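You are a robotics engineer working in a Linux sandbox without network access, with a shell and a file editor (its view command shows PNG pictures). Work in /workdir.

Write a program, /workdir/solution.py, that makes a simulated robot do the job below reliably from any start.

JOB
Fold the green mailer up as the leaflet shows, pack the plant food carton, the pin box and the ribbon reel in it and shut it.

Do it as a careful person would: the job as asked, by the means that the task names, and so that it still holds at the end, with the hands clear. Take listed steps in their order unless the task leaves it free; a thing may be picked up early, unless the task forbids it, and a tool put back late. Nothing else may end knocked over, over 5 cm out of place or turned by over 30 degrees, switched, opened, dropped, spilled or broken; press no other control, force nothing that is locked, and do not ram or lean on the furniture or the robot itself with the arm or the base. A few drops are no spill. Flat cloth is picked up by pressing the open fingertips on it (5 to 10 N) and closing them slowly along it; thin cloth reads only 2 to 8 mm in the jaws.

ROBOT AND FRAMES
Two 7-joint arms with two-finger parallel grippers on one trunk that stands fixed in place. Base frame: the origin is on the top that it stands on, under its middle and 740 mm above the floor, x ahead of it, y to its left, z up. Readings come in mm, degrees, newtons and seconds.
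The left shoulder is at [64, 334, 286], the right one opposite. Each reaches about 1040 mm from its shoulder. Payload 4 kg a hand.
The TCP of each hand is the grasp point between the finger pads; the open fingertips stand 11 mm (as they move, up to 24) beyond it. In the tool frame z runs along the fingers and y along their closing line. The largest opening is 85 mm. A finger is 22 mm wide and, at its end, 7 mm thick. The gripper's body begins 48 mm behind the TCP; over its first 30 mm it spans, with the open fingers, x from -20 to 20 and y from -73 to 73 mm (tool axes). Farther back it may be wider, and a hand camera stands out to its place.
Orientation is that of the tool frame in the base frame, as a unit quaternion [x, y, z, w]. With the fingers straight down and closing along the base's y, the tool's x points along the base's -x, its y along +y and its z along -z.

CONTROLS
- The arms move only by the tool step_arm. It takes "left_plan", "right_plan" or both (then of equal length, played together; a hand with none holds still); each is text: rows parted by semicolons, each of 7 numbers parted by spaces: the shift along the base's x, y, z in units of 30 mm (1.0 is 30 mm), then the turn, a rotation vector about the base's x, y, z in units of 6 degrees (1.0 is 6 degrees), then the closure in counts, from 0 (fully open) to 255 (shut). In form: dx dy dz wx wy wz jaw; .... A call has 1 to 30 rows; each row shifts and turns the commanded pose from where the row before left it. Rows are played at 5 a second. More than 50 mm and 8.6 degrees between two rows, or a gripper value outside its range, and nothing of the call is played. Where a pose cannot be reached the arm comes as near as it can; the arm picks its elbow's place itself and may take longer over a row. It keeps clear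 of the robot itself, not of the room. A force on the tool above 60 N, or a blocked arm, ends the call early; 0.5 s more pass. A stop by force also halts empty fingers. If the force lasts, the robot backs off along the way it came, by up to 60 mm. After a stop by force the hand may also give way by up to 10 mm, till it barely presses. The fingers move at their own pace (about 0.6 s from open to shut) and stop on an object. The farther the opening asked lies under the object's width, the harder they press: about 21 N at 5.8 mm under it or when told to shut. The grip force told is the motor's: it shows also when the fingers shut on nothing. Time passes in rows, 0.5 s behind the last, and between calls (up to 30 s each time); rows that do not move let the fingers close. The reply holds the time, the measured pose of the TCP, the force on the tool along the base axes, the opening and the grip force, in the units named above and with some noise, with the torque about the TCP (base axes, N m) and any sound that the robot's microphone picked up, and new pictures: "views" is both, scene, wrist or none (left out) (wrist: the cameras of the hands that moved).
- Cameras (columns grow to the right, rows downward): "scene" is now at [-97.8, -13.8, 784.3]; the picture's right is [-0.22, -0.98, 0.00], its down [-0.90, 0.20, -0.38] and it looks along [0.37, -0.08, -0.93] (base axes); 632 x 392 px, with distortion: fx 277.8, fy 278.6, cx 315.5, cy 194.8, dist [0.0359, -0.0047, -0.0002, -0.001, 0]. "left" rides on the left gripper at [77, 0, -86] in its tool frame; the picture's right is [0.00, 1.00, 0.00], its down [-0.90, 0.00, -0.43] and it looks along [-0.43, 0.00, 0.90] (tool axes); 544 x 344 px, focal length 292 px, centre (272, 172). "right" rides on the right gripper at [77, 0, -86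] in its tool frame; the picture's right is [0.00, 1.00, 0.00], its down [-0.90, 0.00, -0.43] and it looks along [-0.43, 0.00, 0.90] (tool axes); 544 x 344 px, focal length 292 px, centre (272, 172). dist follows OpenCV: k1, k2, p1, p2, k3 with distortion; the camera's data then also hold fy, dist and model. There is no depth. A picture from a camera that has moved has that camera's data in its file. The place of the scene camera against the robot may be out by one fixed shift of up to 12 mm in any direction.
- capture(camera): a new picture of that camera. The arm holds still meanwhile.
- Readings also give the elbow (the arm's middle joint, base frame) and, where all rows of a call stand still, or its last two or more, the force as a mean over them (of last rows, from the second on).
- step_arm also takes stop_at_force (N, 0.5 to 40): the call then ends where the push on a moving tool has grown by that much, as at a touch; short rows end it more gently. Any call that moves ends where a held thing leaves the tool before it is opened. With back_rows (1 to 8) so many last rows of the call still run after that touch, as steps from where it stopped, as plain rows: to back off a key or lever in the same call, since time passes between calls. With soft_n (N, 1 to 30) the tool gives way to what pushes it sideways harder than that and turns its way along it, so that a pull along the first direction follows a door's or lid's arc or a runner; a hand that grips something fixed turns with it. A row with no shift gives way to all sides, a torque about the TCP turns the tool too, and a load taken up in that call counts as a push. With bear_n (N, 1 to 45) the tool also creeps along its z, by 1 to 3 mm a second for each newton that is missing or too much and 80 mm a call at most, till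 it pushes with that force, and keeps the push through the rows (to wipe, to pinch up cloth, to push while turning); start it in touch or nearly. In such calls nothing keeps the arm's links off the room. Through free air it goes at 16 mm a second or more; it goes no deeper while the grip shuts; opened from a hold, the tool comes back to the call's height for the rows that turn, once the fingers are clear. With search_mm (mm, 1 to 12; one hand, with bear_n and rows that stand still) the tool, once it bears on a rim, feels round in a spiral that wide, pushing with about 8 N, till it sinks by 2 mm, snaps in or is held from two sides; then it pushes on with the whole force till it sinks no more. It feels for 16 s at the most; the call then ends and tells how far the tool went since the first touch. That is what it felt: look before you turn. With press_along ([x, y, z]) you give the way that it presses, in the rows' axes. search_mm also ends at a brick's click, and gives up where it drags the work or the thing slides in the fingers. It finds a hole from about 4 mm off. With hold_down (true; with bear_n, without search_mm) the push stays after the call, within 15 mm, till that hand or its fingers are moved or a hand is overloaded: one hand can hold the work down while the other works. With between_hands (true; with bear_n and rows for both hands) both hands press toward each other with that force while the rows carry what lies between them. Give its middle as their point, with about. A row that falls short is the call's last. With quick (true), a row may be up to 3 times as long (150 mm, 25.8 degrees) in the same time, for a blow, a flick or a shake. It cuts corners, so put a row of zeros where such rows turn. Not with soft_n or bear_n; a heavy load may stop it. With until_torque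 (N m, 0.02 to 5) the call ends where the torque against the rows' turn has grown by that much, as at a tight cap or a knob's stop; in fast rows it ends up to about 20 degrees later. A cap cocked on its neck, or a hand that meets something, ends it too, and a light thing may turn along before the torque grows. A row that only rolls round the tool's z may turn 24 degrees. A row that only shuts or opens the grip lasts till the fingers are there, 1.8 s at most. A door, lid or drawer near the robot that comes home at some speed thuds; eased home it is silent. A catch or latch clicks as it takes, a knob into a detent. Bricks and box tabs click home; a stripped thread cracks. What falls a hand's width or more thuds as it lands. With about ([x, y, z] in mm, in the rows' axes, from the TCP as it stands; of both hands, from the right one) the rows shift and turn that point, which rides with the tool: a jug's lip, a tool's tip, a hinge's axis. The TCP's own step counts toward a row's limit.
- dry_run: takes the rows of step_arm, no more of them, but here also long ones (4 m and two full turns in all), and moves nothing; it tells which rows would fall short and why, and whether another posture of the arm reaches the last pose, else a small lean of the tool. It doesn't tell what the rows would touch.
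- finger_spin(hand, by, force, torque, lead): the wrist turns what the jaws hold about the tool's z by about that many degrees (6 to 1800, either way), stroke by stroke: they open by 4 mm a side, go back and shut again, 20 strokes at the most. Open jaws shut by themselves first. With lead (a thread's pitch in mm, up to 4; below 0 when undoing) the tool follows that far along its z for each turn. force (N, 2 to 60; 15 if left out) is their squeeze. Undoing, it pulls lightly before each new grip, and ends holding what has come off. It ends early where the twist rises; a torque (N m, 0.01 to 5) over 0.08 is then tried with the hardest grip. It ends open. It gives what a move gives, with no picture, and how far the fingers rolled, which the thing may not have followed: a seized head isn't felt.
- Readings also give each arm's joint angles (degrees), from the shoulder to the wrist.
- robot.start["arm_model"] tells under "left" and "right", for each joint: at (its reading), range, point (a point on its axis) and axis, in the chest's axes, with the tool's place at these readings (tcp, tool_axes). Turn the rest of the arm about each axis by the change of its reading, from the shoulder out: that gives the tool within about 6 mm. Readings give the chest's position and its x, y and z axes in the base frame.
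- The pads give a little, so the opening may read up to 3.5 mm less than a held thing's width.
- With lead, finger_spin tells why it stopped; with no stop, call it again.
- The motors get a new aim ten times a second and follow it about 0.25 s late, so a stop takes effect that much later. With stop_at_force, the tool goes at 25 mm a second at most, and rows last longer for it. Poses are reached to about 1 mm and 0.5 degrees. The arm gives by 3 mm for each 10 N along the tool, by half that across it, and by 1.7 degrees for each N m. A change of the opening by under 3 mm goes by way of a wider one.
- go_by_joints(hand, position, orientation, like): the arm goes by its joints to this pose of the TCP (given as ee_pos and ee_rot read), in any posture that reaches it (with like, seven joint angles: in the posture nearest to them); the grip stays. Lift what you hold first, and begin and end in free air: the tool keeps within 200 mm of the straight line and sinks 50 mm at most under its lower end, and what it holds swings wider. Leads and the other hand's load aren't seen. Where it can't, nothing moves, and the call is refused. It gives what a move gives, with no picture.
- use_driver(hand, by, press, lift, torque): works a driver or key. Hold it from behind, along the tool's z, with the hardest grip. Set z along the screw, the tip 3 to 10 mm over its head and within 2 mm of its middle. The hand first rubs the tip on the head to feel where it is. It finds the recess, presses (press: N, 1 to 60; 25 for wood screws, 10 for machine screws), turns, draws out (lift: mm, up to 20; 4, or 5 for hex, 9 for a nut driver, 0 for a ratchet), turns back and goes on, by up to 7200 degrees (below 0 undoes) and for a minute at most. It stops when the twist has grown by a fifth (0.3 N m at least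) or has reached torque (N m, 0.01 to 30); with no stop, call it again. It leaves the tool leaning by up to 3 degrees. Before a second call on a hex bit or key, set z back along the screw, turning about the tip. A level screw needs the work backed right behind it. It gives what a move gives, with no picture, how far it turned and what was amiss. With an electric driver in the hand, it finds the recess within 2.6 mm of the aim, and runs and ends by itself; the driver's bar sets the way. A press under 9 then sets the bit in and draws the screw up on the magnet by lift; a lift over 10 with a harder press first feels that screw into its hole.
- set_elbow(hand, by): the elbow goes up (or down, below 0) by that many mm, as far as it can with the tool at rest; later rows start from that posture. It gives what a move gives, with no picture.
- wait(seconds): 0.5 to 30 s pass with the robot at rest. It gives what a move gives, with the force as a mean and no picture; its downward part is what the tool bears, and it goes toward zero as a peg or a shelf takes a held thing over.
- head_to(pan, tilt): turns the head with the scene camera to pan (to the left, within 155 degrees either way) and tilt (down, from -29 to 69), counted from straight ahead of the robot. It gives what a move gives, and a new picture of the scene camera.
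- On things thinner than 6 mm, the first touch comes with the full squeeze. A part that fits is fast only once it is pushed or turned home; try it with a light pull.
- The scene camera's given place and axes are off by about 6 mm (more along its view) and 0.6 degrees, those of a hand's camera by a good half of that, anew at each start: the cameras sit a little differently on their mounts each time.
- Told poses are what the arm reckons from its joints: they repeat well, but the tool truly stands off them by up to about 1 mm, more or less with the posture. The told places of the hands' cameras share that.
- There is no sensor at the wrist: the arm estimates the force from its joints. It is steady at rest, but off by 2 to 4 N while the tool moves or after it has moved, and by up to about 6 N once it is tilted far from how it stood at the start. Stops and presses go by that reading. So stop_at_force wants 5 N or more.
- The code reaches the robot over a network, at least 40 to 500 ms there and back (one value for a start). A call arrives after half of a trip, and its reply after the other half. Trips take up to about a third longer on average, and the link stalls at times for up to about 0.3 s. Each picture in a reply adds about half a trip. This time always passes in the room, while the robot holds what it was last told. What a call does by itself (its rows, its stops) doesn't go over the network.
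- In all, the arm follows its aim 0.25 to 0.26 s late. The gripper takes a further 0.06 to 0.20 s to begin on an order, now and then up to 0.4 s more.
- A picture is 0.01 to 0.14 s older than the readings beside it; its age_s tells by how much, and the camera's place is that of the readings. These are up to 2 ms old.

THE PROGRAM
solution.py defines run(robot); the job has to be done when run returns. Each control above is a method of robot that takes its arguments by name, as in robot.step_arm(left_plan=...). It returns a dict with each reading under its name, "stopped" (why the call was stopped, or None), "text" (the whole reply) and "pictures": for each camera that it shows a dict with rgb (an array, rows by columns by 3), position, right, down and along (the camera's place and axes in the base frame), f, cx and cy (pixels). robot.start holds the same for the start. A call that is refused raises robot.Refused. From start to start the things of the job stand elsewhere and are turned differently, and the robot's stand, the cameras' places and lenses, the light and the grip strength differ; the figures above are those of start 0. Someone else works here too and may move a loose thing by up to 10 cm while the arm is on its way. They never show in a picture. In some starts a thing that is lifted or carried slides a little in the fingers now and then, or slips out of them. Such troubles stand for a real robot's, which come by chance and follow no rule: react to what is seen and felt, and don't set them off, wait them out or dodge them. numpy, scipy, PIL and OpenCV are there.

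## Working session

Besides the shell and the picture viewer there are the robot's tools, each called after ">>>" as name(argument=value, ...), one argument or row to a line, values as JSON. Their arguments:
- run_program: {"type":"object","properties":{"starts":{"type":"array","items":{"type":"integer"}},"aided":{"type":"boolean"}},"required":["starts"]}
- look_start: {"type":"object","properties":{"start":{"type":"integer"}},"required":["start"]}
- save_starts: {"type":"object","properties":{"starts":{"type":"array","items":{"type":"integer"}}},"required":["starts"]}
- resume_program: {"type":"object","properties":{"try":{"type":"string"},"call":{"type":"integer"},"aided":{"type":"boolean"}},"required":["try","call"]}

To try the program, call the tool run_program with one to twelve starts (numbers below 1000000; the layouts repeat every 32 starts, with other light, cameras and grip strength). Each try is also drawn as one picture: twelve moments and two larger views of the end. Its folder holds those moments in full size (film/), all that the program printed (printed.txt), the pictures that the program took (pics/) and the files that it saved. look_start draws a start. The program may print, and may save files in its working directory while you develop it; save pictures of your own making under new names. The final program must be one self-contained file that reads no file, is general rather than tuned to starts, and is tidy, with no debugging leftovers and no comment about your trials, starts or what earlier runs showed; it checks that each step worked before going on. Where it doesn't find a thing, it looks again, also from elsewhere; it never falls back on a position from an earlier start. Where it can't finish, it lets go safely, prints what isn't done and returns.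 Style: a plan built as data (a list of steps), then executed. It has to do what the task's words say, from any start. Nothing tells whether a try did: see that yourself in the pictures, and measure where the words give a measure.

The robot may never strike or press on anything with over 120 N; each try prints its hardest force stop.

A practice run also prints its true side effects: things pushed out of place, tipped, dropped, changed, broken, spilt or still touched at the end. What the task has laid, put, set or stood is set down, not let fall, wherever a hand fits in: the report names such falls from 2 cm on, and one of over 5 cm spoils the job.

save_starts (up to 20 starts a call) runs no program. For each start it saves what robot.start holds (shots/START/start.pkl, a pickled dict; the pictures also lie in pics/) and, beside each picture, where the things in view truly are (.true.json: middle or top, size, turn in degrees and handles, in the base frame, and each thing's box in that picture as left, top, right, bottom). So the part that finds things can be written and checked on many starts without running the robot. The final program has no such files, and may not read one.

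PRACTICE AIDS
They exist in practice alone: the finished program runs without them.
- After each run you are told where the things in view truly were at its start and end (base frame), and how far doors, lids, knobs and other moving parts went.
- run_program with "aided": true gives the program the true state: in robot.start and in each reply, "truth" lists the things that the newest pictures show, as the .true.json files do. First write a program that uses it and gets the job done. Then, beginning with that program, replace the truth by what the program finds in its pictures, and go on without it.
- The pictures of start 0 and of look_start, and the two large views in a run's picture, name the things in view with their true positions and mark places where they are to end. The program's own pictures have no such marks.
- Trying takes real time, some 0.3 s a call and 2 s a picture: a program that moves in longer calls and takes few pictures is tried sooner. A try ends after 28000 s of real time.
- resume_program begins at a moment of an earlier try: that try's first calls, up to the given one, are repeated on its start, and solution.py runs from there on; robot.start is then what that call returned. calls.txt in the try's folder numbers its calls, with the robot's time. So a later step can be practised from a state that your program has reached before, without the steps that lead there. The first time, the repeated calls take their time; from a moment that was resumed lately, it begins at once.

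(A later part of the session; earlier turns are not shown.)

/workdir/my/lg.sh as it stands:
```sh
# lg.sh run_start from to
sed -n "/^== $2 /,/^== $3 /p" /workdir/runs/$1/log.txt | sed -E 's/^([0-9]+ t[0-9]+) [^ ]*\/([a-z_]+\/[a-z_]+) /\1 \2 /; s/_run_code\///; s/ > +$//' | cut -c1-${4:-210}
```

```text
truly, parts that move: green mailer left lid wing turns from 90 (shut) to 0 (open) degrees: 0 at the start, 0 to 0 on the way, 0 at the end; green mailer left back ear turns from 90 (shut) to 0 (open) degrees: 0 at the start, 0 to 0 on the way, 0 at the end; green mailer tuck flap turns from 90 (shut) to 0 (open) degrees: -0 at the start, -0 to -0 on the way, -0 at the end; green mailer lid turns from 90 (shut) to 0 (open) degrees: -0 at the start, -0 to -0 on the way, -0 at the end; green mailer back wall turns from 90 (shut) to 0 (open) degrees: -0 at the start, -0 to -0 on the way, -0 at the end; green mailer left wall top turns from 90 (shut) to 0 (open) degrees: 0 at the start, 0 to 0 on the way, 0 at the end; green mailer left inner wall turns from 90 (shut) to 0 (open) degrees: 0 at the start, 0 to 0 on the way, 0 at the end; green mailer left outer wall turns from 90 (shut) to 0 (open) degrees: -0 at the start, -0 to -0 on the way, -0 at the end
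make room on the bench: the ribbon reel is not in the fingers
make room on the bench: a pose was out of reach
make room on the bench: a pose was out of reach
make room on the bench: a pose was out of reach
Not done: make room on the bench

start 23: the program ran to its end; ended at 756 s after 367 calls; force stops 0; side effects: none; picture: runs/044_start23/film.png
truly, at the start (base frame, mm): green mailer middle [215.0, -272.0, 2.0], turned 81.0 degrees; plant food carton middle [35.0, -595.0, 8.0], turned -53.0 degrees; green mailer inside top [211.0, -272.0, 3.0], turned 81.0 degrees; pin box middle [242.0, 74.0, 8.0], turned -21.0 degrees; ribbon reel middle [38.0, 94.0, 8.0], turned 107.0 degrees; green mailer right inner wall middle [246.0, -72.0, 2.0], turned to 0.0 degrees (shut 90.0, open 0.0); green mailer right front ear middle [321.0, -172.0, 2.0], turned to -0.0 degrees (shut 90.0, open 0.0); green mailer right wall top middle [240.0, -108.0, 2.0], turned to 0.0 degrees (shut 90.0, open 0.0); green mailer right outer wall middle [235.0, -146.0, 2.0], turned to -0.0 degrees (shut 90.0, open 0.0); green mailer left front ear middle [285.0, -400.0, 2.0], turned to -0.0 degrees (shut 90.0, open 0.0); green mailer right back ear middle [144.0, -145.0, 2.0], turned to 0.0 degrees (shut 90.0, open 0.0); green mailer front wall middle [304.0, -286.0, 2.0], turned to 0.0 degrees (shut 90.0, open 0.0); green mailer left outer wall middle [195.0, -399.0, 2.0], turned to -0.0 degrees (shut 90.0, open 0.0); green mailer back wall middle [125.0, -258.0, 2.0], turned to -0.0 degrees (shut 90.0, open 0.0); green mailer right lid wing middle [53.0, -138.0, 2.0], turned to 0.0 degrees (shut 90.0, open 0.0)
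truly, at the end (base frame, mm): green mailer middle [238.0, 36.0, 2.0], turned 92.0 degrees
truly, parts that move: green mailer right inner wall turns from 90 (shut) to 0 (open) degrees: 0 at the start, 0 to 109.1 on the way, 100.9 at the end; green mailer right front ear turns from 90 (shut) to 0 (open) degrees: -0 at the start, -25 to 161.1 on the way, 89.5 at the end; green mailer right wall top turns from 90 (shut) to 0 (open) degrees: 0 at the start, -0.2 to 81.2 on the way, 78.3 at the end; green mailer right outer wall turns from 90 (shut) to 0 (open) degrees: -0 at the start, -0.1 to 90.6 on the way, 89.6 at the end; green mailer left front ear turns from 90 (shut) to 0 (open) degrees: -0 at the start, -25 to 156.2 on the way, 89.5 at the end; green mailer right back ear turns from 90 (shut) to 0 (open) degrees: 0 at the start, 0 to 159.9 on the way, 89.5 at the end; green mailer front wall turns from 90 (shut) to 0 (open) degrees: 0 at the start, 0 to 145.6 on the way, 83.3 at the end; green mailer left outer wall turns from 90 (shut) to 0 (open) degrees: -0 at the start, -0.1 to 90.5 on the way, 89.6 at the end

start 9: the program ran to its end; ended at 48 s after 24 calls; force stops 0; side effects: sample pins was dropped, not set down; pin box was let fall 6 cm into its place; picture: runs/044_start9/film.png
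truly, at the start (base frame, mm): green mailer middle [233.0, -23.0, 2.0], turned 109.0 degrees; plant food carton middle [260.0, -382.0, 8.0], turned -154.0 degrees; green mailer inside top [230.0, -25.0, 3.0], turned 109.0 degrees; pin box middle [35.0, 201.0, 8.0], turned 176.0 degrees; ribbon reel middle [164.0, 289.0, 8.0], turned 128.0 degrees; green mailer right front ear middle [281.0, 115.0, 2.0], turned to -0.0 degrees (shut 90.0, open 0.0); green mailer front wall middle [319.0, 6.0, 2.0], turned to 0.0 degrees (shut 90.0, open 0.0); green mailer left front ear middle [356.0, -103.0, 2.0], turned to -0.0 degrees (shut 90.0, open 0.0); green mailer left inner wall middle [299.0, -216.0, 2.0], turned to 0.0 degrees (shut 90.0, open 0.0); green mailer right outer wall middle [192.0, 98.0, 2.0], turned to -0.0 degrees (shut 90.0, open 0.0); green mailer left wall top middle [287.0, -180.0, 2.0], turned to 0.0 degrees (shut 90.0, open 0.0); green mailer right wall top middle [180.0, 133.0, 2.0], turned to 0.0 degrees (shut 90.0, open 0.0); green mailer left outer wall middle [275.0, -144.0, 2.0], turned to -0.0 degrees (shut 90.0, open 0.0); green mailer right inner wall middle [168.0, 169.0, 2.0], turned to 0.0 degrees (shut 90.0, open 0.0); green mailer left back ear middle [186.0, -161.0, 2.0], turned to 0.0 degrees (shut 90.0, open 0.0); green mailer right back ear middle [111.0, 56.0, 2.0], turned to 0.0 degrees (shut 90.0, open 0.0)
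truly, at the end (base frame, mm): green mailer middle [233.0, -23.0, 2.0], turned 109.0 degrees; green mailer inside top [230.0, -25.0, 3.0], turned 109.0 degrees; pin box middle [63.0, 231.0, 8.0], turned 129.0 degrees; ribbon reel middle [164.0, 289.0, 8.0], turned 128.0 degrees; green mailer right inner wall middle [168.0, 169.0, 2.0], turned to 0.0 degrees (shut 90.0, open 0.0); green mailer right wall top middle [180.0, 133.0, 2.0], turned to 0.0 degrees (shut 90.0, open 0.0); green mailer right back ear middle [111.0, 56.0, 2.0], turned to 0.0 degrees (shut 90.0, open 0.0); green mailer right outer wall middle [192.0, 98.0, 2.0], turned to -0.0 degrees (shut 90.0, open 0.0); green mailer right lid wing middle [28.0, 20.0, 2.0], turned to 0.0 degrees (shut 90.0, open 0.0); green mailer right front ear middle [281.0, 115.0, 2.0], turned to -0.0 degrees (shut 90.0, open 0.0); green mailer back wall middle [147.0, -53.0, 2.0], turned to -0.0 degrees (shut 90.0, open 0.0); green mailer lid middle [63.0, -82.0, 2.0], turned to -0.0 degrees (shut 90.0, open 0.0); green mailer tuck flap middle [-18.0, -110.0, 2.0], turned to -0.0 degrees (shut 90.0, open 0.0); green mailer front wall middle [319.0, 6.0, 2.0], turned to 0.0 degrees (shut 90.0, open 0.0); tape roll middle [-310.0, 400.0, 24.0], turned 90.0 degrees; green mailer left back ear middle [186.0, -161.0, 2.0], turned to 0.0 degrees (shut 90.0, open 0.0)
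truly, parts that move: green mailer right front ear turns from 90 (shut) to 0 (open) degrees: -0 at the start, -0 to -0 on the way, -0 at the end; green mailer front wall turns from 90 (shut) to 0 (open) degrees: 0 at the start, 0 to 0 on the way, 0 at the end; green mailer left front ear turns from 90 (shut) to 0 (open) degrees: -0 at the start, -0 to -0 on the way, -0 at the end; green mailer left inner wall turns from 90 (shut) to 0 (open) degrees: 0 at the start, 0 to 0 on the way, 0 at the end; green mailer right outer wall turns from 90 (shut) to 0 (open) degrees: -0 at the start, -0 to -0 on the way, -0 at the end; green mailer left wall top turns from 90 (shut) to 0 (open) degrees: 0 at the start, 0 to 0 on the way, 0 at the end; green mailer right wall top turns from 90 (shut) to 0 (open) degrees: 0 at the start, 0 to 0 on the way, 0 at the end; green mailer left outer wall turns from 90 (shut) to 0 (open) degrees: -0 at the start, -0 to -0 on the way, -0 at the end
make room on the bench: a pose was out of reach
make room on the bench: a pose was out of reach
make room on the bench: a pose was out of reach
make room on the bench: a pose was out of reach
Not done: make room on the bench

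start 11: the program ran to its end; ended at 706 s after 383 calls; force stops 0; side effects: none; picture: runs/044_start11/film.png
truly, at the start (base frame, mm): green mailer middle [193.0, -280.0, 2.0], turned -84.0 degrees; plant food carton middle [301.0, 16.0, 8.0], turned 66.0 degrees; green mailer inside top [197.0, -280.0, 3.0], turned -84.0 degrees; pin box middle [110.0, -693.0, 8.0], turned 158.0 degrees; leaflet middle [596.0, -366.0, 133.0], turned -95.0 degrees; tape roll middle [610.0, -700.0, 24.0], turned -90.0 degrees; green mailer left lid wing middle [360.0, -153.0, 2.0], turned to 0.0 degrees (shut 90.0, open 0.0); green mailer right lid wing middle [384.0, -367.0, 2.0], turned to 0.0 degrees (shut 90.0, open 0.0); green mailer left back ear middle [269.0, -156.0, 2.0], turned to 0.0 degrees (shut 90.0, open 0.0); green mailer lid middle [373.0, -260.0, 2.0], turned to -0.0 degrees (shut 90.0, open 0.0); green mailer right back ear middle [295.0, -385.0, 2.0], turned to 0.0 degrees (shut 90.0, open 0.0); green mailer tuck flap middle [458.0, -251.0, 2.0], turned to -0.0 degrees (shut 90.0, open 0.0); green mailer left inner wall middle [171.0, -78.0, 2.0], turned to 0.0 degrees (shut 90.0, open 0.0); green mailer left wall top middle [175.0, -115.0, 2.0], turned to 0.0 degrees (shut 90.0, open 0.0); green mailer left outer wall middle [179.0, -153.0, 2.0], turned to -0.0 degrees (shut 90.0, open 0.0); green mailer back wall middle [284.0, -270.0, 2.0], turned to -0.0 degrees (shut 90.0, open 0.0)
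truly, at the end (base frame, mm): green mailer middle [238.0, 36.0, 2.0], turned 90.0 degrees; leaflet middle [596.0, -366.0, 133.0], turned -95.0 degrees
truly, parts that move: green mailer left lid wing turns from 90 (shut) to 0 (open) degrees: 0 at the start, 0 to 172 on the way, 97.8 at the end; green mailer right lid wing turns from 90 (shut) to 0 (open) degrees: 0 at the start, 0 to 172 on the way, 97.7 at the end; green mailer left back ear turns from 90 (shut) to 0 (open) degrees: 0 at the start, 0 to 158.7 on the way, 90.9 at the end; green mailer lid turns from 90 (shut) to 0 (open) degrees: -0 at the start, -12.4 to 97 on the way, 97 at the end; green mailer right back ear turns from 90 (shut) to 0 (open) degrees: 0 at the start, 0 to 159.5 on the way, 89.5 at the end; green mailer tuck flap turns from 90 (shut) to 0 (open) degrees: -0 at the start, -0 to 100 on the way, 81.4 at the end; green mailer left inner wall turns from 90 (shut) to 0 (open) degrees: 0 at the start, 0 to 109.3 on the way, 96.9 at the end; green mailer left wall top turns from 90 (shut) to 0 (open) degrees: 0 at the start, -0.1 to 82.5 on the way, 82.5 at the end
pack the ribbon reel: a finger landed on the ribbon reel

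start 17: the program ran to its end; ended at 104 s after 33 calls; force stops 0; side effects: none; picture: runs/044_start17/film.png
truly, at the start (base frame, mm): green mailer middle [121.0, 165.0, 2.0], turned -79.0 degrees; green mailer inside top [125.0, 165.0, 3.0], turned -79.0 degrees; pin box middle [127.0, -145.0, 8.0], turned 154.0 degrees; ribbon reel middle [292.0, -12.0, 8.0], turned -77.0 degrees; leaflet middle [524.0, 152.0, 133.0], turned -93.0 degrees; green mailer right lid wing middle [319.0, 95.0, 2.0], turned to 0.0 degrees (shut 90.0, open 0.0); green mailer right back ear middle [231.0, 69.0, 2.0], turned to 0.0 degrees (shut 90.0, open 0.0); green mailer tuck flap middle [382.0, 217.0, 2.0], turned to -0.0 degrees (shut 90.0, open 0.0); green mailer lid middle [298.0, 200.0, 2.0], turned to -0.0 degrees (shut 90.0, open 0.0); green mailer back wall middle [210.0, 183.0, 2.0], turned to -0.0 degrees (shut 90.0, open 0.0); green mailer right wall top middle [154.0, 2.0, 2.0], turned to 0.0 degrees (shut 90.0, open 0.0); green mailer right outer wall middle [146.0, 39.0, 2.0], turned to -0.0 degrees (shut 90.0, open 0.0); green mailer right inner wall middle [161.0, -35.0, 2.0], turned to 0.0 degrees (shut 90.0, open 0.0); envelope box middle [620.0, 700.0, 40.0], turned -96.0 degrees; green mailer left lid wing middle [276.0, 306.0, 2.0], turned to 0.0 degrees (shut 90.0, open 0.0); green mailer left back ear middle [186.0, 295.0, 2.0], turned to 0.0 degrees (shut 90.0, open 0.0)
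truly, at the end (base frame, mm): green mailer middle [121.0, 165.0, 2.0], turned -79.0 degrees; plant food carton middle [180.0, 613.0, 8.0], turned 112.0 degrees; green mailer inside top [125.0, 165.0, 3.0], turned -79.0 degrees; pin box middle [127.0, -145.0, 8.0], turned 154.0 degrees; ribbon reel middle [295.0, -80.0, 8.0], turned -76.0 degrees; green mailer left lid wing middle [276.0, 306.0, 2.0], turned to 0.0 degrees (shut 90.0, open 0.0); leaflet middle [524.0, 152.0, 133.0], turned -93.0 degrees; green mailer tuck flap middle [382.0, 217.0, 2.0], turned to -0.0 degrees (shut 90.0, open 0.0)
truly, parts that move: green mailer right lid wing turns from 90 (shut) to 0 (open) degrees: 0 at the start, 0 to 0 on the way, 0 at the end; green mailer right back ear turns from 90 (shut) to 0 (open) degrees: 0 at the start, 0 to 0 on the way, 0 at the end; green mailer tuck flap turns from 90 (shut) to 0 (open) degrees: -0 at the start, -0 to -0 on the way, -0 at the end; green mailer lid turns from 90 (shut) to 0 (open) degrees: -0 at the start, -0 to -0 on the way, -0 at the end; green mailer back wall turns from 90 (shut) to 0 (open) degrees: -0 at the start, -0 to -0 on the way, -0 at the end; green mailer right wall top turns from 90 (shut) to 0 (open) degrees: 0 at the start, 0 to 0 on the way, 0 at the end; green mailer right outer wall turns from 90 (shut) to 0 (open) degrees: -0 at the start, -0 to -0 on the way, -0 at the end; green mailer right inner wall turns from 90 (shut) to 0 (open) degrees: 0 at the start, 0 to 0 on the way, 0 at the end
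make room on the bench: a finger landed on the ribbon reel
make room on the bench: a pose was out of reach
make room on the bench: a pose was out of reach
make room on the bench: a pose was out of reach
Not done: make room on the bench

start 6: the program ran to its end; ended at 370 s after 160 calls; force stops 0; side effects: none; picture: runs/044_start6/film.png
truly, at the start (base frame, mm): green mailer middle [99.0, -161.0, 2.0], turned -88.0 degrees; plant food carton middle [53.0, 168.0, 8.0], turned -6.0 degrees; green mailer inside top [103.0, -161.0, 3.0], turned -88.0 degrees; pin box middle [348.0, -404.0, 8.0], turned 152.0 degrees; ribbon reel middle [233.0, -358.0, 8.0], turned -30.0 degrees; tape roll middle [610.0, -600.0, 24.0], turned -90.0 degrees; leaflet middle [554.0, -148.0, 133.0], turned -102.0 degrees; green mailer left lid wing middle [276.0, -48.0, 2.0], turned to 0.0 degrees (shut 90.0, open 0.0); green mailer tuck flap middle [365.0, -152.0, 2.0], turned to -0.0 degrees (shut 90.0, open 0.0); green mailer lid middle [279.0, -155.0, 2.0], turned to -0.0 degrees (shut 90.0, open 0.0); green mailer left back ear middle [185.0, -43.0, 2.0], turned to 0.0 degrees (shut 90.0, open 0.0); green mailer back wall middle [190.0, -158.0, 2.0], turned to -0.0 degrees (shut 90.0, open 0.0); green mailer right lid wing middle [283.0, -263.0, 2.0], turned to 0.0 degrees (shut 90.0, open 0.0); green mailer left outer wall middle [95.0, -33.0, 2.0], turned to -0.0 degrees (shut 90.0, open 0.0); green mailer left wall top middle [93.0, 5.0, 2.0], turned to 0.0 degrees (shut 90.0, open 0.0); green mailer left inner wall middle [92.0, 42.0, 2.0], turned to 0.0 degrees (shut 90.0, open 0.0)
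truly, at the end (base frame, mm): green mailer middle [211.0, -4.0, 2.0], turned 86.0 degrees; plant food carton middle [342.0, 291.0, 8.0], turned 60.0 degrees; green mailer inside top [207.0, -4.0, 3.0], turned 86.0 degrees; pin box middle [343.0, -461.0, 8.0], turned 160.0 degrees; ribbon reel middle [252.0, -551.0, 8.0], turned -70.0 degrees; envelope box middle [620.0, 300.0, 40.0], turned -96.0 degrees; tape roll middle [610.0, -600.0, 24.0], turned -90.0 degrees; leaflet middle [554.0, -148.0, 133.0], turned -102.0 degrees
truly, parts that move: green mailer left lid wing turns from 90 (shut) to 0 (open) degrees: 0 at the start, 0 to 0.8 on the way, 0.7 at the end; green mailer tuck flap turns from 90 (shut) to 0 (open) degrees: -0 at the start, -0 to 0.2 on the way, 0.2 at the end; green mailer lid turns from 90 (shut) to 0 (open) degrees: -0 at the start, -0.1 to -0 on the way, -0.1 at the end; green mailer left back ear turns from 90 (shut) to 0 (open) degrees: 0 at the start, 0 to 0.8 on the way, -0 at the end; green mailer back wall turns from 90 (shut) to 0 (open) degrees: -0 at the start, -0 to 0.1 on the way, 0.1 at the end; green mailer right lid wing turns from 90 (shut) to 0 (open) degrees: 0 at the start, 0 to 0.5 on the way, 0.4 at the end; green mailer left outer wall turns from 90 (shut) to 0 (open) degrees: -0 at the start, -0.1 to 0.2 on the way, -0 at the end; green mailer left wall top turns from 90 (shut) to 0 (open) degrees: 0 at the start, -0.1 to 5.2 on the way, 0 at the end
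Not done: fold the first back ear in
```

```bash
cd /workdir; for s in 4 21 9; do echo "#### $s"; sh my/lg.sh 044_start$s 1 2 330 | grep -v "^  GOOD.*None" | head -22 | tail -18; done
```

```text
#### 4
  GOOD ribbon reel (220,-57,0) (221,-61,-45)
9 t23 pick/travel | l (299,125,168) F(-1,-1,0) w76
10 t27 pick/travel | l (344,-82,114) F(-2,-1,0) w73
  GOOD pin box (15,-197,141) (16,-197,-39)
12 t29 pick/close_on | l (348,-85,28) F(2,-1,2) w73
13 t31 pick/close_on | l (348,-85,4) F(0,-1,1) w73
14 t33 pick/close_on | l (348,-85,29) F(0,-1,-2) w44 >  @pin=15,-198,33,-39,0  
15 t38 transfer/travel | l (321,136,30) F(-1,0,1) w0 >  @pin=179,-161,8,28,0 stopped in row 20 (left hand): the held thing left the tool; the commanded pose is now the measured one 
PRINT make room on the bench: stopped in row 20 (left hand): the held thing left the tool; the commanded pose is now the measured one
16 t41 recover | l (322,135,143) F(1,-1,-1) w10
17 t43 recover | r (623,297,373) F(-2,-1,-2) w85
18 t46 look/travel | l (173,-41,215) F(2,-1,0) w81 >   {'left hand out of reach, approached as far as the arm can': "row 11 (row 11: the arm would meet the robot's body; short by 8.0 mm and 1.0 degrees)"}
PRINT make room on the bench: a pose was out of reach
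19 t48 recover | l (174,-41,220) F(0,-1,-1) w85
20 t49 recover | r (624,297,375) F(-1,1,0) w85
21 t51 look/travel | l (174,-41,220) F(0,-1,-1) w85 >   {'left hand out of reach, approached as far as the arm can': "row 1 (row 1: the arm would meet the robot's body; short by 29.0 mm and 1.0 degrees)"}
PRINT make room on the bench: a pose was out of reach
22 t52 recover | l (174,-41,222) F(0,0,-1) w85
#### 21
  GOOD ribbon reel (515,-432,0) (518,-433,64)
9 t22 pick/travel | r (-319,132,117) F(1,1,-1) w85
  GOOD plant food carton (135,-95,14) (138,-96,14)
11 t24 pick/close_on | r (-325,116,29) F(1,-1,0) w78
12 t25 pick/close_on | r (-326,112,6) F(1,0,0) w78
13 t28 pick/close_on | r (-327,112,31) F(2,0,-3) w50 >  @pla=137,-93,34,14,0  
14 t32 transfer/travel | r (-389,394,36) F(0,-3,-2) w50 >  @pla=343,107,39,104,2  {'right hand out of reach, approached as far as the arm can': 'row 18 (row 18: the arm would meet the other arm; short by 8.0 mm and 2.0 degrees)'}
PRINT make room on the bench: a pose was out of reach
15 t34 recover | l (-532,418,374) F(0,2,0) w85
16 t36 recover | r (-388,395,55) F(0,-1,-1) w50 >  @pla=344,107,58,104,2  {'right hand out of reach, approached as far as the arm can': 'row 2 (row 2: the arm would meet the other arm; short by 18.0 mm and 0.0 degrees)'}
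PRINT make room on the bench: a pose was out of reach
17 t38 recover | l (-531,419,377) F(-2,0,2) w85
18 t39 recover | r (-389,395,57) F(1,0,-1) w50 >  @pla=344,107,60,104,2  {'right hand out of reach, approached as far as the arm can': 'row 1 (row 1: the arm would meet the other arm; short by 16.0 mm and 0.0 degrees)'}
PRINT make room on the bench: a pose was out of reach
19 t40 recover | l (-531,420,379) F(-1,-1,0) w85
20 t41 recover | r (-388,395,61) F(1,0,-3) w50 >  @pla=344,107,64,104,2  {'right hand out of reach, approached as far as the arm can': 'row 1 (row 1: the arm would meet the other arm; short by 14.0 mm and 0.0 degrees)'}
PRINT make room on the bench: a pose was out of reach
FAILED 1 make room on the bench
#### 9
  GOOD ribbon reel (167,286,0) (164,289,128)
9 t23 pick/travel | r (98,-35,170) F(-2,-1,0) w76
10 t26 pick/travel | r (296,164,104) F(-2,1,-1) w73 >  @tap=-310,400,24,90,0  
  GOOD pin box (32,202,-4) (35,201,176)
12 t28 pick/close_on | r (286,131,30) F(-1,0,-1) w73
13 t30 pick/close_on | r (282,120,8) F(-2,0,-1) w73
14 t32 pick/close_on | r (282,120,34) F(-1,0,-2) w44 >  @pin=36,203,34,176,0  
15 t35 transfer/travel | r (291,88,35) F(-1,1,-1) w44 >  @pin=62,219,34,127,25  {'right hand out of reach, approached as far as the arm can': "row 11 (row 11: the arm would meet the robot's body; short by 4.0 mm and 6.0 degrees)"}
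PRINT make room on the bench: a pose was out of reach
16 t37 recover | l (393,-319,372) F(0,0,0) w85
17 t38 recover | r (291,88,46) F(0,0,0) w44 >  @pin=62,219,45,127,25  {'right hand out of reach, approached as far as the arm can': 'row 1 (row 1: the arm would meet the other arm; short by 7.0 mm and 0.0 degrees)'}
PRINT make room on the bench: a pose was out of reach
18 t39 recover | l (392,-320,375) F(1,0,0) w85
19 t40 recover | r (291,88,46) F(0,-1,0) w44 >   {'right hand out of reach, approached as far as the arm can': 'row 1 (row 1: the arm would meet the other arm; short by 16.0 mm and 0.0 degrees)'}
PRINT make room on the bench: a pose was out of reach
20 t42 recover | l (392,-321,378) F(1,-1,0) w85
21 t43 recover | r (291,88,46) F(-1,-1,0) w44 >   {'right hand out of reach, approached as far as the arm can': 'row 1 (row 1: the arm would meet the other arm; short by 16.0 mm and 0.0 degrees)'}
PRINT make room on the bench: a pose was out of reach
```

```bash
cd /workdir; for s in 26 29 17; do echo "#### $s"; sh my/lg.sh 044_start$s 1 2 300 | grep -v "^  GOOD.*None" | grep -v " recover |" | tail -19 | head -15; done
```

```text
#### 26
  GOOD pin box (513,-595,5) (519,-592,4)
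  GOOD ribbon reel (515,-452,0) (521,-448,144)
9 t19 pick/travel | l (-361,-33,114) F(0,1,0) w78
  GOOD plant food carton (18,-123,58) (15,-127,-122)
11 t20 pick/close_on | l (-369,-26,27) F(0,-1,1) w78 >  @pla=-44,-97,8,-122,0  
12 t22 pick/close_on | l (-368,-26,16) F(-1,0,2) w78 >  stopped in row 1 (left hand): the force on the tool changed by as much as was asked; the commanded pose now lies on the row's line, as far along as the tool got 
PRINT make room on the bench: a finger landed on the plant food carton
15 t32 look/travel | l (-582,373,369) F(-2,0,0) w85
16 t36 look/travel | r (-45,-44,241) F(2,-1,1) w85 >   {'right hand out of reach, approached as far as the arm can': "row 17 (row 17: the arm would meet the robot's body; short by 12.0 mm and 4.0 degrees)"}
PRINT make room on the bench: a pose was out of reach
19 t40 look/travel | r (-36,-51,227) F(-1,-1,0) w85 >   {'right hand out of reach, approached as far as the arm can': "row 3 (row 3: the arm would meet the robot's body; short by 5.0 mm and 1.0 degrees)"}
PRINT make room on the bench: a pose was out of reach
22 t45 look/travel | r (-36,-54,221) F(0,-2,-1) w85 >   {'right hand out of reach, approached as far as the arm can': "row 4 (row 4: the arm would meet the robot's body; short by 23.0 mm and 1.0 degrees)"}
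PRINT make room on the bench: a pose was out of reach
FAILED 1 make room on the bench
#### 29
27 t64 look/travel | r (-135,-45,214) F(0,0,1) w85
28 t71 look/travel | l (-65,166,255) F(0,-1,3) w85
29 t73 look/travel | l (2,116,243) F(-2,-1,0) w85 >   {'left hand out of reach, approached as far as the arm can': 'row 4 (row 4: the arm would meet the other arm; short by 27.0 mm and 5.0 degrees)'}
PRINT make room on the bench: a pose was out of reach
32 t78 look/travel | l (-6,62,238) F(0,-1,1) w85 >   {'left hand out of reach, approached as far as the arm can': 'row 2 (row 2: the arm would meet the other arm; short by 10.0 mm and 2.0 degrees)'}
PRINT make room on the bench: a pose was out of reach
35 t89 look/travel | l (-618,221,361) F(2,-2,1) w85
36 t90 look/travel | l (-650,197,369) F(2,-1,1) w85
37 t92 look/travel | r (-135,-45,214) F(2,-2,1) w85
38 t99 look/travel | l (-64,166,251) F(-1,-1,0) w85
39 t101 look/travel | l (10,109,238) F(0,-1,0) w85 >   {'left hand out of reach, approached as far as the arm can': 'row 4 (row 4: the arm would meet the other arm; short by 18.0 mm and 3.0 degrees)'}
PRINT make room on the bench: a pose was out of reach
FAILED 1 make room on the bench
40 t102 give_up/recover | l (9,109,242) F(-1,-2,-2) w85
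41 t104 give_up/recover | r (-135,-45,218) F(2,-4,0) w85
#### 17
16 t45 look/travel | l (135,-45,214) F(-1,1,3) w85
17 t52 look/travel | r (76,154,252) F(0,0,0) w85
18 t56 look/travel | r (-15,91,236) F(0,0,0) w85 >   {'right hand out of reach, approached as far as the arm can': 'row 5 (row 5: the arm would meet the other arm; short by 30.0 mm and 5.0 degrees)'}
PRINT make room on the bench: a pose was out of reach
21 t61 look/travel | r (-3,46,234) F(0,0,0) w85 >   {'right hand out of reach, approached as far as the arm can': 'row 2 (row 2: the arm would meet the other arm; short by 13.0 mm and 2.0 degrees)'}
PRINT make room on the bench: a pose was out of reach
24 t72 look/travel | r (600,204,354) F(-1,0,1) w85
25 t74 look/travel | r (660,157,369) F(-1,0,0) w85
26 t76 look/travel | l (135,-45,214) F(-1,1,3) w85
27 t83 look/travel | r (76,154,253) F(1,1,0) w85
28 t85 look/travel | r (-16,91,237) F(0,0,0) w85 >   {'right hand out of reach, approached as far as the arm can': 'row 5 (row 5: the arm would meet the other arm; short by 28.0 mm and 5.0 degrees)'}
PRINT make room on the bench: a pose was out of reach
FAILED 1 make room on the bench
29 t86 give_up/recover | l (135,-45,217) F(1,1,-1) w85
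30 t88 give_up/recover | r (-16,90,239) F(0,0,0) w85
```

```bash
cd /workdir && echo "#### 19"; sh my/lg.sh 044_start19 18 19 300 | head -12; echo "#### 0"; sh my/lg.sh 044_start0 12 13 200 | head -28; echo "#### 11";  sh my/lg.sh 044_start11 18 19 200 | head -14; ls runs/044_start4; head -c 1500 runs/044_start4/calls.txt
```

```text
#### 19
== 18 pack the ribbon reel (call 251, cpu 13)
252 t414 go_aside/travel | l (412,-185,370) F(-1,0,0) w85
253 t418 pick/travel | r (172,212,267) F(-1,0,-1) w83 >   {'right hand out of reach, approached as far as the arm can': 'row 17 (row 17: the arm would meet the other arm; short by 32.0 mm and 0.0 degrees)'}
PRINT pack the ribbon reel: a pose was out of reach
254 t420 recover | l (411,-186,373) F(1,-1,-1) w85
255 t421 recover | r (172,211,270) F(-2,1,-1) w83
256 t425 look/travel | l (134,-46,215) F(1,1,0) w85 | r (-135,-46,214) F(1,3,-2) w83
  FIT 0.81 (239,32,92) err[-1.6, -0.2, -0.1] LFE=82/90 LBE=73/90 LWT=91/81 LIW=96/99 RWT=90/81 RIW=94/98
260 t428 go_aside/travel | l (412,-185,371) F(1,0,0) w85
261 t432 pick/travel | r (174,210,270) F(-1,3,-1) w83 >   {'right hand out of reach, approached as far as the arm can': 'row 17 (row 17: the arm would meet the other arm; short by 35.0 mm and 0.0 degrees)'}
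PRINT pack the ribbon reel: a pose was out of reach
262 t433 recover | l (412,-186,373) F(0,-1,0) w85
#### 0
== 12 fold the back wall up (call 148, cpu 11)
149 t271 take_hold/travel | r (-23,2,111) F(2,2,1) w50
150 t272 keep_hold/take_hold | r (-24,1,16) F(0,1,-2) w50
151 t274 keep_hold/take_hold | r (-23,1,4) F(0,3,21) w52
152 t276 keep_hold/press | r (-24,1,4) F(0,5,32) w53
153 t277 keep_hold/press | r (-23,1,4) F(-1,6,37) w54
154 t279 raise_back_wall/travel | l (90,143,94) F(1,1,0) w0 | (r F(-1,6,37))
155 t281 raise_back_wall | l (90,132,19) F(1,7,0) w0 | (r F(-1,6,37))
156 t285 raise_back_wall | l (89,48,71) F(-1,2,9) w0 | (r F(-2,3,36)) >  @gre=312,-138,2,89,0 BW=84  
  FIT 0.98 (310,-138,89) err[-2.0, 0.3, 0.2] BW=68/84 LBE=90/93
PRINT fold the back wall up: the back wall did not come up
160 t288 recover | l (88,25,140) F(0,0,0) w10 | (r F(-2,4,36)) >  BW=32 LBE=79  
161 t290 look/travel | l (135,-46,216) F(1,-1,-2) w85 | (r F(-2,3,35))
  FIT 0.85 (310,-138,89) err[-2.0, -0.2, -0.0] BW=63/32 L=-3/-0 LBE=90/79 RIW=32/28
165 t295 raise_back_wall/travel | l (90,81,157) F(0,1,0) w0 | (r F(-2,3,36))
166 t297 raise_back_wall | l (90,74,69) F(0,0,0) w0 | (r F(-2,3,36))
167 t301 raise_back_wall | l (90,48,66) F(0,1,-1) w0 | (r F(-2,3,36))
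  FIT 0.95 (310,-137,89) err[-1.9, 0.5, 0.2] LBE=90/79
PRINT fold the back wall up: the back wall did not come up
171 t304 recover | l (90,23,139) F(1,0,-2) w10 | (r F(-2,3,36))
172 t306 look/travel | l (135,-46,215) F(0,1,-1) w85 | (r F(-3,3,36))
  FIT 0.93 (310,-138,89) err[-1.9, -0.0, 0.0] LBE=93/79 RBE=94/91 RIW=33/28
176 t309 raise_back_wall/travel | l (91,121,134) F(0,0,-1) w0 | (r F(-2,3,36))
177 t311 raise_back_wall | l (90,111,53) F(0,4,2) w0 | (r F(-2,3,36))
178 t315 raise_back_wall | l (88,47,69) F(0,2,6) w0 | (r F(-2,3,36)) >  LBE=82 BW=87  
  FIT 0.92 (310,-137,89) err[-1.8, 0.0, 0.2] BW=68/87 LBE=93/82 RBE=94/91
PRINT fold the back wall up: the back wall did not come up
182 t318 recover | l (88,22,140) F(0,0,-1) w10 | (r F(-2,3,36)) >  BW=37 LBE=73  
#### 11
== 18 pack the ribbon reel (call 277, cpu 18)
278 t518 go_aside/travel | l (419,-173,369) F(-2,0,-1) w83
279 t524 pick/travel | r (-612,73,115) F(0,1,0) w82
  GOOD ribbon reel (148,-579,0) (149,-580,-171)
281 t526 pick/close_on | r (-610,84,30) F(1,0,0) w82 >  @rib=145,-528,8,-169,0  
282 t528 pick/close_on | r (-611,86,17) F(1,-1,4) w83 >  stopped in row 1 (right hand): the force on the tool changed by as much as was asked; the commanded pose now lies on the row's line, as far alo
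PRINT pack the ribbon reel: a finger landed on the ribbon reel
283 t529 recover | l (419,-174,372) F(0,1,0) w83
284 t532 recover | r (-610,65,141) F(0,0,-1) w85
285 t538 look/travel | l (135,-44,214) F(1,1,-2) w83 | r (-134,-45,215) F(0,0,0) w85
  FIT 0.76 (236,31,90) err[-2.7, 0.0, 0.0] L=-5/-2 LFE=81/90 LWT=90/80 LIW=95/100 RFE=84/90 RBE=121/90 RWT=90/80 RIW=94/99
289 t542 go_aside/travel | l (419,-173,370) F(-2,1,-2) w83
290 t547 pick/travel | r (-609,70,113) F(0,-1,-1) w82
  GOOD ribbon reel (144,-526,0) (145,-527,-170)
calls.txt
film
film.png
log.txt
pics
printed.txt
solution.py
state.pkl
1 1.2 s head_to
2 7.5 s step_arm
3 8.8 s head_to
4 9.2 s capture
5 9.7 s capture
6 14.4 s head_to
7 14.8 s capture
8 15.3 s capture
9 23.4 s step_arm
10 27.1 s step_arm
11 27.3 s capture
12 29.1 s step_arm
13 30.8 s step_arm
14 33.3 s step_arm
15 38.1 s step_arm
16 41.0 s step_arm
17 42.6 s step_arm
18 46.1 s step_arm
19 47.7 s step_arm
20 49.3 s step_arm
21 50.7 s step_arm
22 52.3 s step_arm
23 53.9 s step_arm
24 55.3 s step_arm
25 56.9 s step_arm
26 58.5 s step_arm
27 65.3 s step_arm
```

```bash
cd /workdir && echo "#### 3"; sh my/lg.sh 044_start3 13 16 170 | grep -v "travel\|let_go\|press |" | head -52; echo "#### 6"; sh my/lg.sh 044_start6 5 7 170 | grep -v travel | head -24
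```

```text
#### 3
== 13 roll the first side wall in (call 173, cpu 12)
175 t313 fold_side | l (95,8,83) F(-1,-2,2) w76 | (r F(-2,1,30)) >  LWT=10 LIW=59 LOW=88  
176 t315 fold_side | l (69,7,71) F(3,0,0) w61 | (r F(-3,1,31)) >  LIW=75 LWT=12 LOW=90 LBE=91  
177 t316 fold_side | l (64,8,88) F(-1,0,0) w47 | (r F(-2,1,30)) >  LWT=10 LOW=88  
178 t317 fold_side | l (61,8,82) F(1,0,12) w48 | (r F(-2,1,30)) >  LIW=79 LWT=12 LOW=90  
179 t320 fold_side | l (57,7,72) F(0,0,8) w48 | (r F(-2,1,30)) >  LIW=76 LWT=47 LOW=83  
180 t322 fold_side | l (152,8,114) F(-4,-1,-1) w58 | (r F(-2,1,29)) >  LIW=42 LWT=24 LOW=48  
181 t324 fold_side | l (70,8,69) F(5,0,3) w59 | (r F(-2,1,30)) >  LWT=32 LIW=57 LOW=90  
182 t325 fold_side | l (69,8,47) F(-2,-1,2) w57 | (r F(-2,1,29)) >  LIW=73 LWT=44  
183 t328 fold_side | l (90,8,23) F(-2,-1,4) w13 | (r F(-2,1,30)) >  LIW=123 LWT=52  
184 t329 fold_side | l (90,8,21) F(-3,0,1) w13 >  stopped in row 2 (left hand): the held thing left the tool; the commanded pose is now the measured one 
185 t332 fold_side/after_stop | l (92,6,14) F(7,3,24) w10 | r (-89,25,5) F(0,0,27) w3 >  LIW=110 LFE=90 LWT=70  
186 t334 fold_side | l (90,-22,101) F(-1,-2,0) w30 | (r F(0,0,28)) >  LIW=69 LWT=37 LOW=51  
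  FIT 0.94 (309,-139,91) err[-1.5, -0.4, 0.6] LFE=91/89 LWT=40/37 RBE=95/89
192 t340 fold_side | l (70,8,69) F(2,0,2) w58 | (r F(0,0,27)) >  LOW=90  
193 t342 fold_side | l (70,8,47) F(0,-1,1) w57 | (r F(0,0,28)) >  LIW=77 LFE=92  
194 t344 fold_side | l (90,8,22) F(-3,0,0) w12 | (r F(0,0,27)) >  LIW=119  
195 t347 fold_side | l (91,7,13) F(5,4,24) w9 | (r F(0,0,28)) >  LIW=110 LFE=90  
196 t349 fold_side | l (90,-22,101) F(-2,0,-2) w30 | (r F(0,0,28)) >  LIW=69 LOW=51  
  FIT 0.94 (309,-140,90) err[-1.5, -0.5, 0.4] LFE=91/89 LWT=41/37 RBE=96/89
202 t355 fold_side | l (70,7,70) F(3,0,1) w59 | (r F(0,0,28)) >  LOW=90  
203 t356 fold_side | l (69,8,47) F(1,0,1) w57 | (r F(0,0,28)) >  LIW=75 LWT=42 LFE=92  
204 t359 fold_side | l (90,8,22) F(1,-2,0) w12 >  LIW=116 LWT=61 stopped in row 7 (left hand): the held thing left the tool; the commanded pose is now the measured one 
205 t360 fold_side/after_stop | l (90,8,21) F(-1,0,0) w11 | r (-90,26,5) F(-5,1,31) w3
206 t362 fold_side | l (91,7,14) F(0,-1,2) w9 >  LIW=111 LFE=90 LWT=70 stopped in row 8 (left hand): the held thing left the tool; the commanded pose is now the measured 
207 t364 fold_side/after_stop | l (91,7,12) F(7,3,22) w10 | r (-90,26,5) F(-5,0,33) w3 >  LIW=94 LWT=86  {'heard': 'click, click'}
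208 t366 fold_side | l (90,-22,100) F(-1,-1,-1) w30 | (r F(-5,0,34))
  FIT 0.87 (308,-140,91) err[-1.9, -1.2, -0.2] LWT=89/85 RBE=96/88
== 14 slide the box to the middle (call 212, cpu 13)
  FIT 0.84 (307,-139,91) err[-0.9, -0.5, 0.1] LFE=86/90 LWT=89/85
220 t380 carry/take_hold | l (89,-5,44) F(-1,-1,0) w30
221 t382 carry/take_hold | l (89,-6,44) F(0,0,6) w10 >  @gre=310,-141,2,91,0  
222 t385 carry | l (259,56,44) F(-4,-3,9) w10 >  @gre=244,28,2,90,0  
  FIT 0.84 (240,30,90) err[-2.1, -0.5, 0.4] LFE=83/90 LWT=89/84 LIW=93/96
== 15 roll the second side wall in (call 227, cpu 13)
229 t396 keep_hold/take_hold | l (90,-4,45) F(-1,-1,0) w30
230 t398 keep_hold/take_hold | l (89,-5,44) F(0,0,11) w10 >  LIW=97  
232 t404 fold_side | (l F(0,0,11)) | r (-95,8,83) F(-2,1,1) w77 >  RWT=11 RIW=54 ROW=90  
233 t406 fold_side | (l F(0,-1,11)) | r (-69,7,71) F(-5,1,0) w60 >  RIW=75 RWT=14 RBE=91  
234 t408 fold_side | (l F(1,-1,9)) | r (-63,8,88) F(-2,0,0) w48
235 t409 fold_side | (l F(1,0,9)) | r (-61,8,84) F(-2,1,24) w56 >  RIW=68 RWT=18 ROW=84  
236 t412 fold_side | (l F(1,0,9)) | r (-58,7,76) F(-2,1,19) w52 >  RIW=-4 RWT=96 ROW=81  
237 t414 fold_side | r (-67,7,95) F(-2,0,0) w46 >  RIW=27 RWT=64 RBE=88 ROW=56 stopped in row 3 (right hand): the held thing left the tool; the commanded pose is now the 
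238 t416 fold_side/after_stop | l (90,-5,44) F(0,0,6) w10 | r (-151,8,113) F(-2,1,-1) w58 >  RIW=20 RWT=51 ROW=48  
239 t418 fold_side | (l F(0,1,8)) | r (-69,8,68) F(-7,1,2) w59 >  RWT=61 RIW=26 ROW=90 RBE=91  
240 t419 fold_side | (l F(1,1,8)) | r (-69,8,46) F(-2,2,1) w57 >  RIW=36 RWT=79  
241 t421 fold_side | (l F(1,1,8)) | r (-86,8,25) F(4,2,13) w18 >  RIW=94 RWT=77  
242 t424 fold_side | (l F(0,0,8)) | r (-89,6,13) F(-4,3,29) w11 >  RIW=109 RWT=70  
243 t426 fold_side | (l F(-1,-1,9)) | r (-89,-23,100) F(-2,1,-1) w30
  FIT 0.83 (241,32,91) err[-2.0, 1.9, 1.0] L=-3/0 LFE=83/90 LBE=86/90 LOW=92/90 LWT=89/84 LIW=93/97 RFE=92/90 RWT=91/69 RIW=95/110
249 t432 fold_side | r (-86,-25,76) F(-3,3,21) w0
250 t433 fold_side | (l F(-1,0,9)) | r (-87,-25,102) F(-1,2,-1) w0
#### 6
== 5 crease the first inner wall (call 108, cpu 14)
110 t261 crease_inner_wall/lift | (l F(-1,6,34)) | r (-241,-3,3) F(-13,-4,2) w0
111 t264 crease_inner_wall/lift | (l F(-1,6,35)) | r (-197,-2,65) F(-7,0,9) w0 >  RIW=64 RWT=5  
112 t265 crease_inner_wall | (l F(-1,6,34)) | r (-205,-3,102) F(0,0,-1) w0 >  RIW=29 RWT=0  
  FIT 0.91 (213,-5,87) err[0.6, -0.1, 0.3] 
== 6 fold the first back ear in (call 116, cpu 15)
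118 t274 bend/lift | (l F(-1,4,34)) | r (-145,72,5) F(-9,-5,4) w0
119 t277 bend/lift | (l F(-1,3,33)) | r (-116,72,45) F(-1,-1,0) w0
120 t282 fold_back_ear/bend | (l F(-1,3,33)) | r (-60,75,19) F(-1,-1,1) w0
121 t286 fold_back_ear/bend | (l F(-1,2,33)) | r (-60,75,20) F(0,0,1) w0
122 t288 fold_back_ear/bend | (l F(-1,2,33)) | r (-104,70,79) F(-1,-1,-3) w0
  FIT 0.91 (213,-5,87) err[0.5, 0.1, 0.2] FW=71/69
128 t297 bend/lift | (l F(0,2,33)) | r (-146,73,5) F(-13,-3,3) w0
129 t300 bend/lift | (l F(0,3,33)) | r (-116,72,46) F(-1,-2,-1) w0
130 t305 fold_back_ear/bend | (l F(-1,3,33)) | r (-60,75,19) F(-1,0,0) w0
131 t308 fold_back_ear/bend | (l F(0,3,33)) | r (-60,75,19) F(0,-1,1) w0
132 t311 fold_back_ear/bend | (l F(-1,3,33)) | r (-104,70,79) F(0,0,-2) w0
  FIT 0.92 (213,-5,87) err[0.7, -0.2, 0.2] 
138 t319 bend/lift | (l F(0,1,33)) | r (-145,73,5) F(-9,-2,5) w0
139 t322 bend/lift | (l F(0,1,33)) | r (-115,73,44) F(-2,-1,-1) w0
140 t327 fold_back_ear/bend | (l F(0,1,33)) | r (-59,75,20) F(-1,-1,0) w0
141 t331 fold_back_ear/bend | (l F(0,1,34)) | r (-60,75,20) F(-1,-1,0) w0
142 t333 fold_back_ear/bend | (l F(0,1,34)) | r (-103,70,79) F(0,0,-1) w0
  FIT 0.91 (212,-5,87) err[0.3, 0.2, -0.1] FW=71/69
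```

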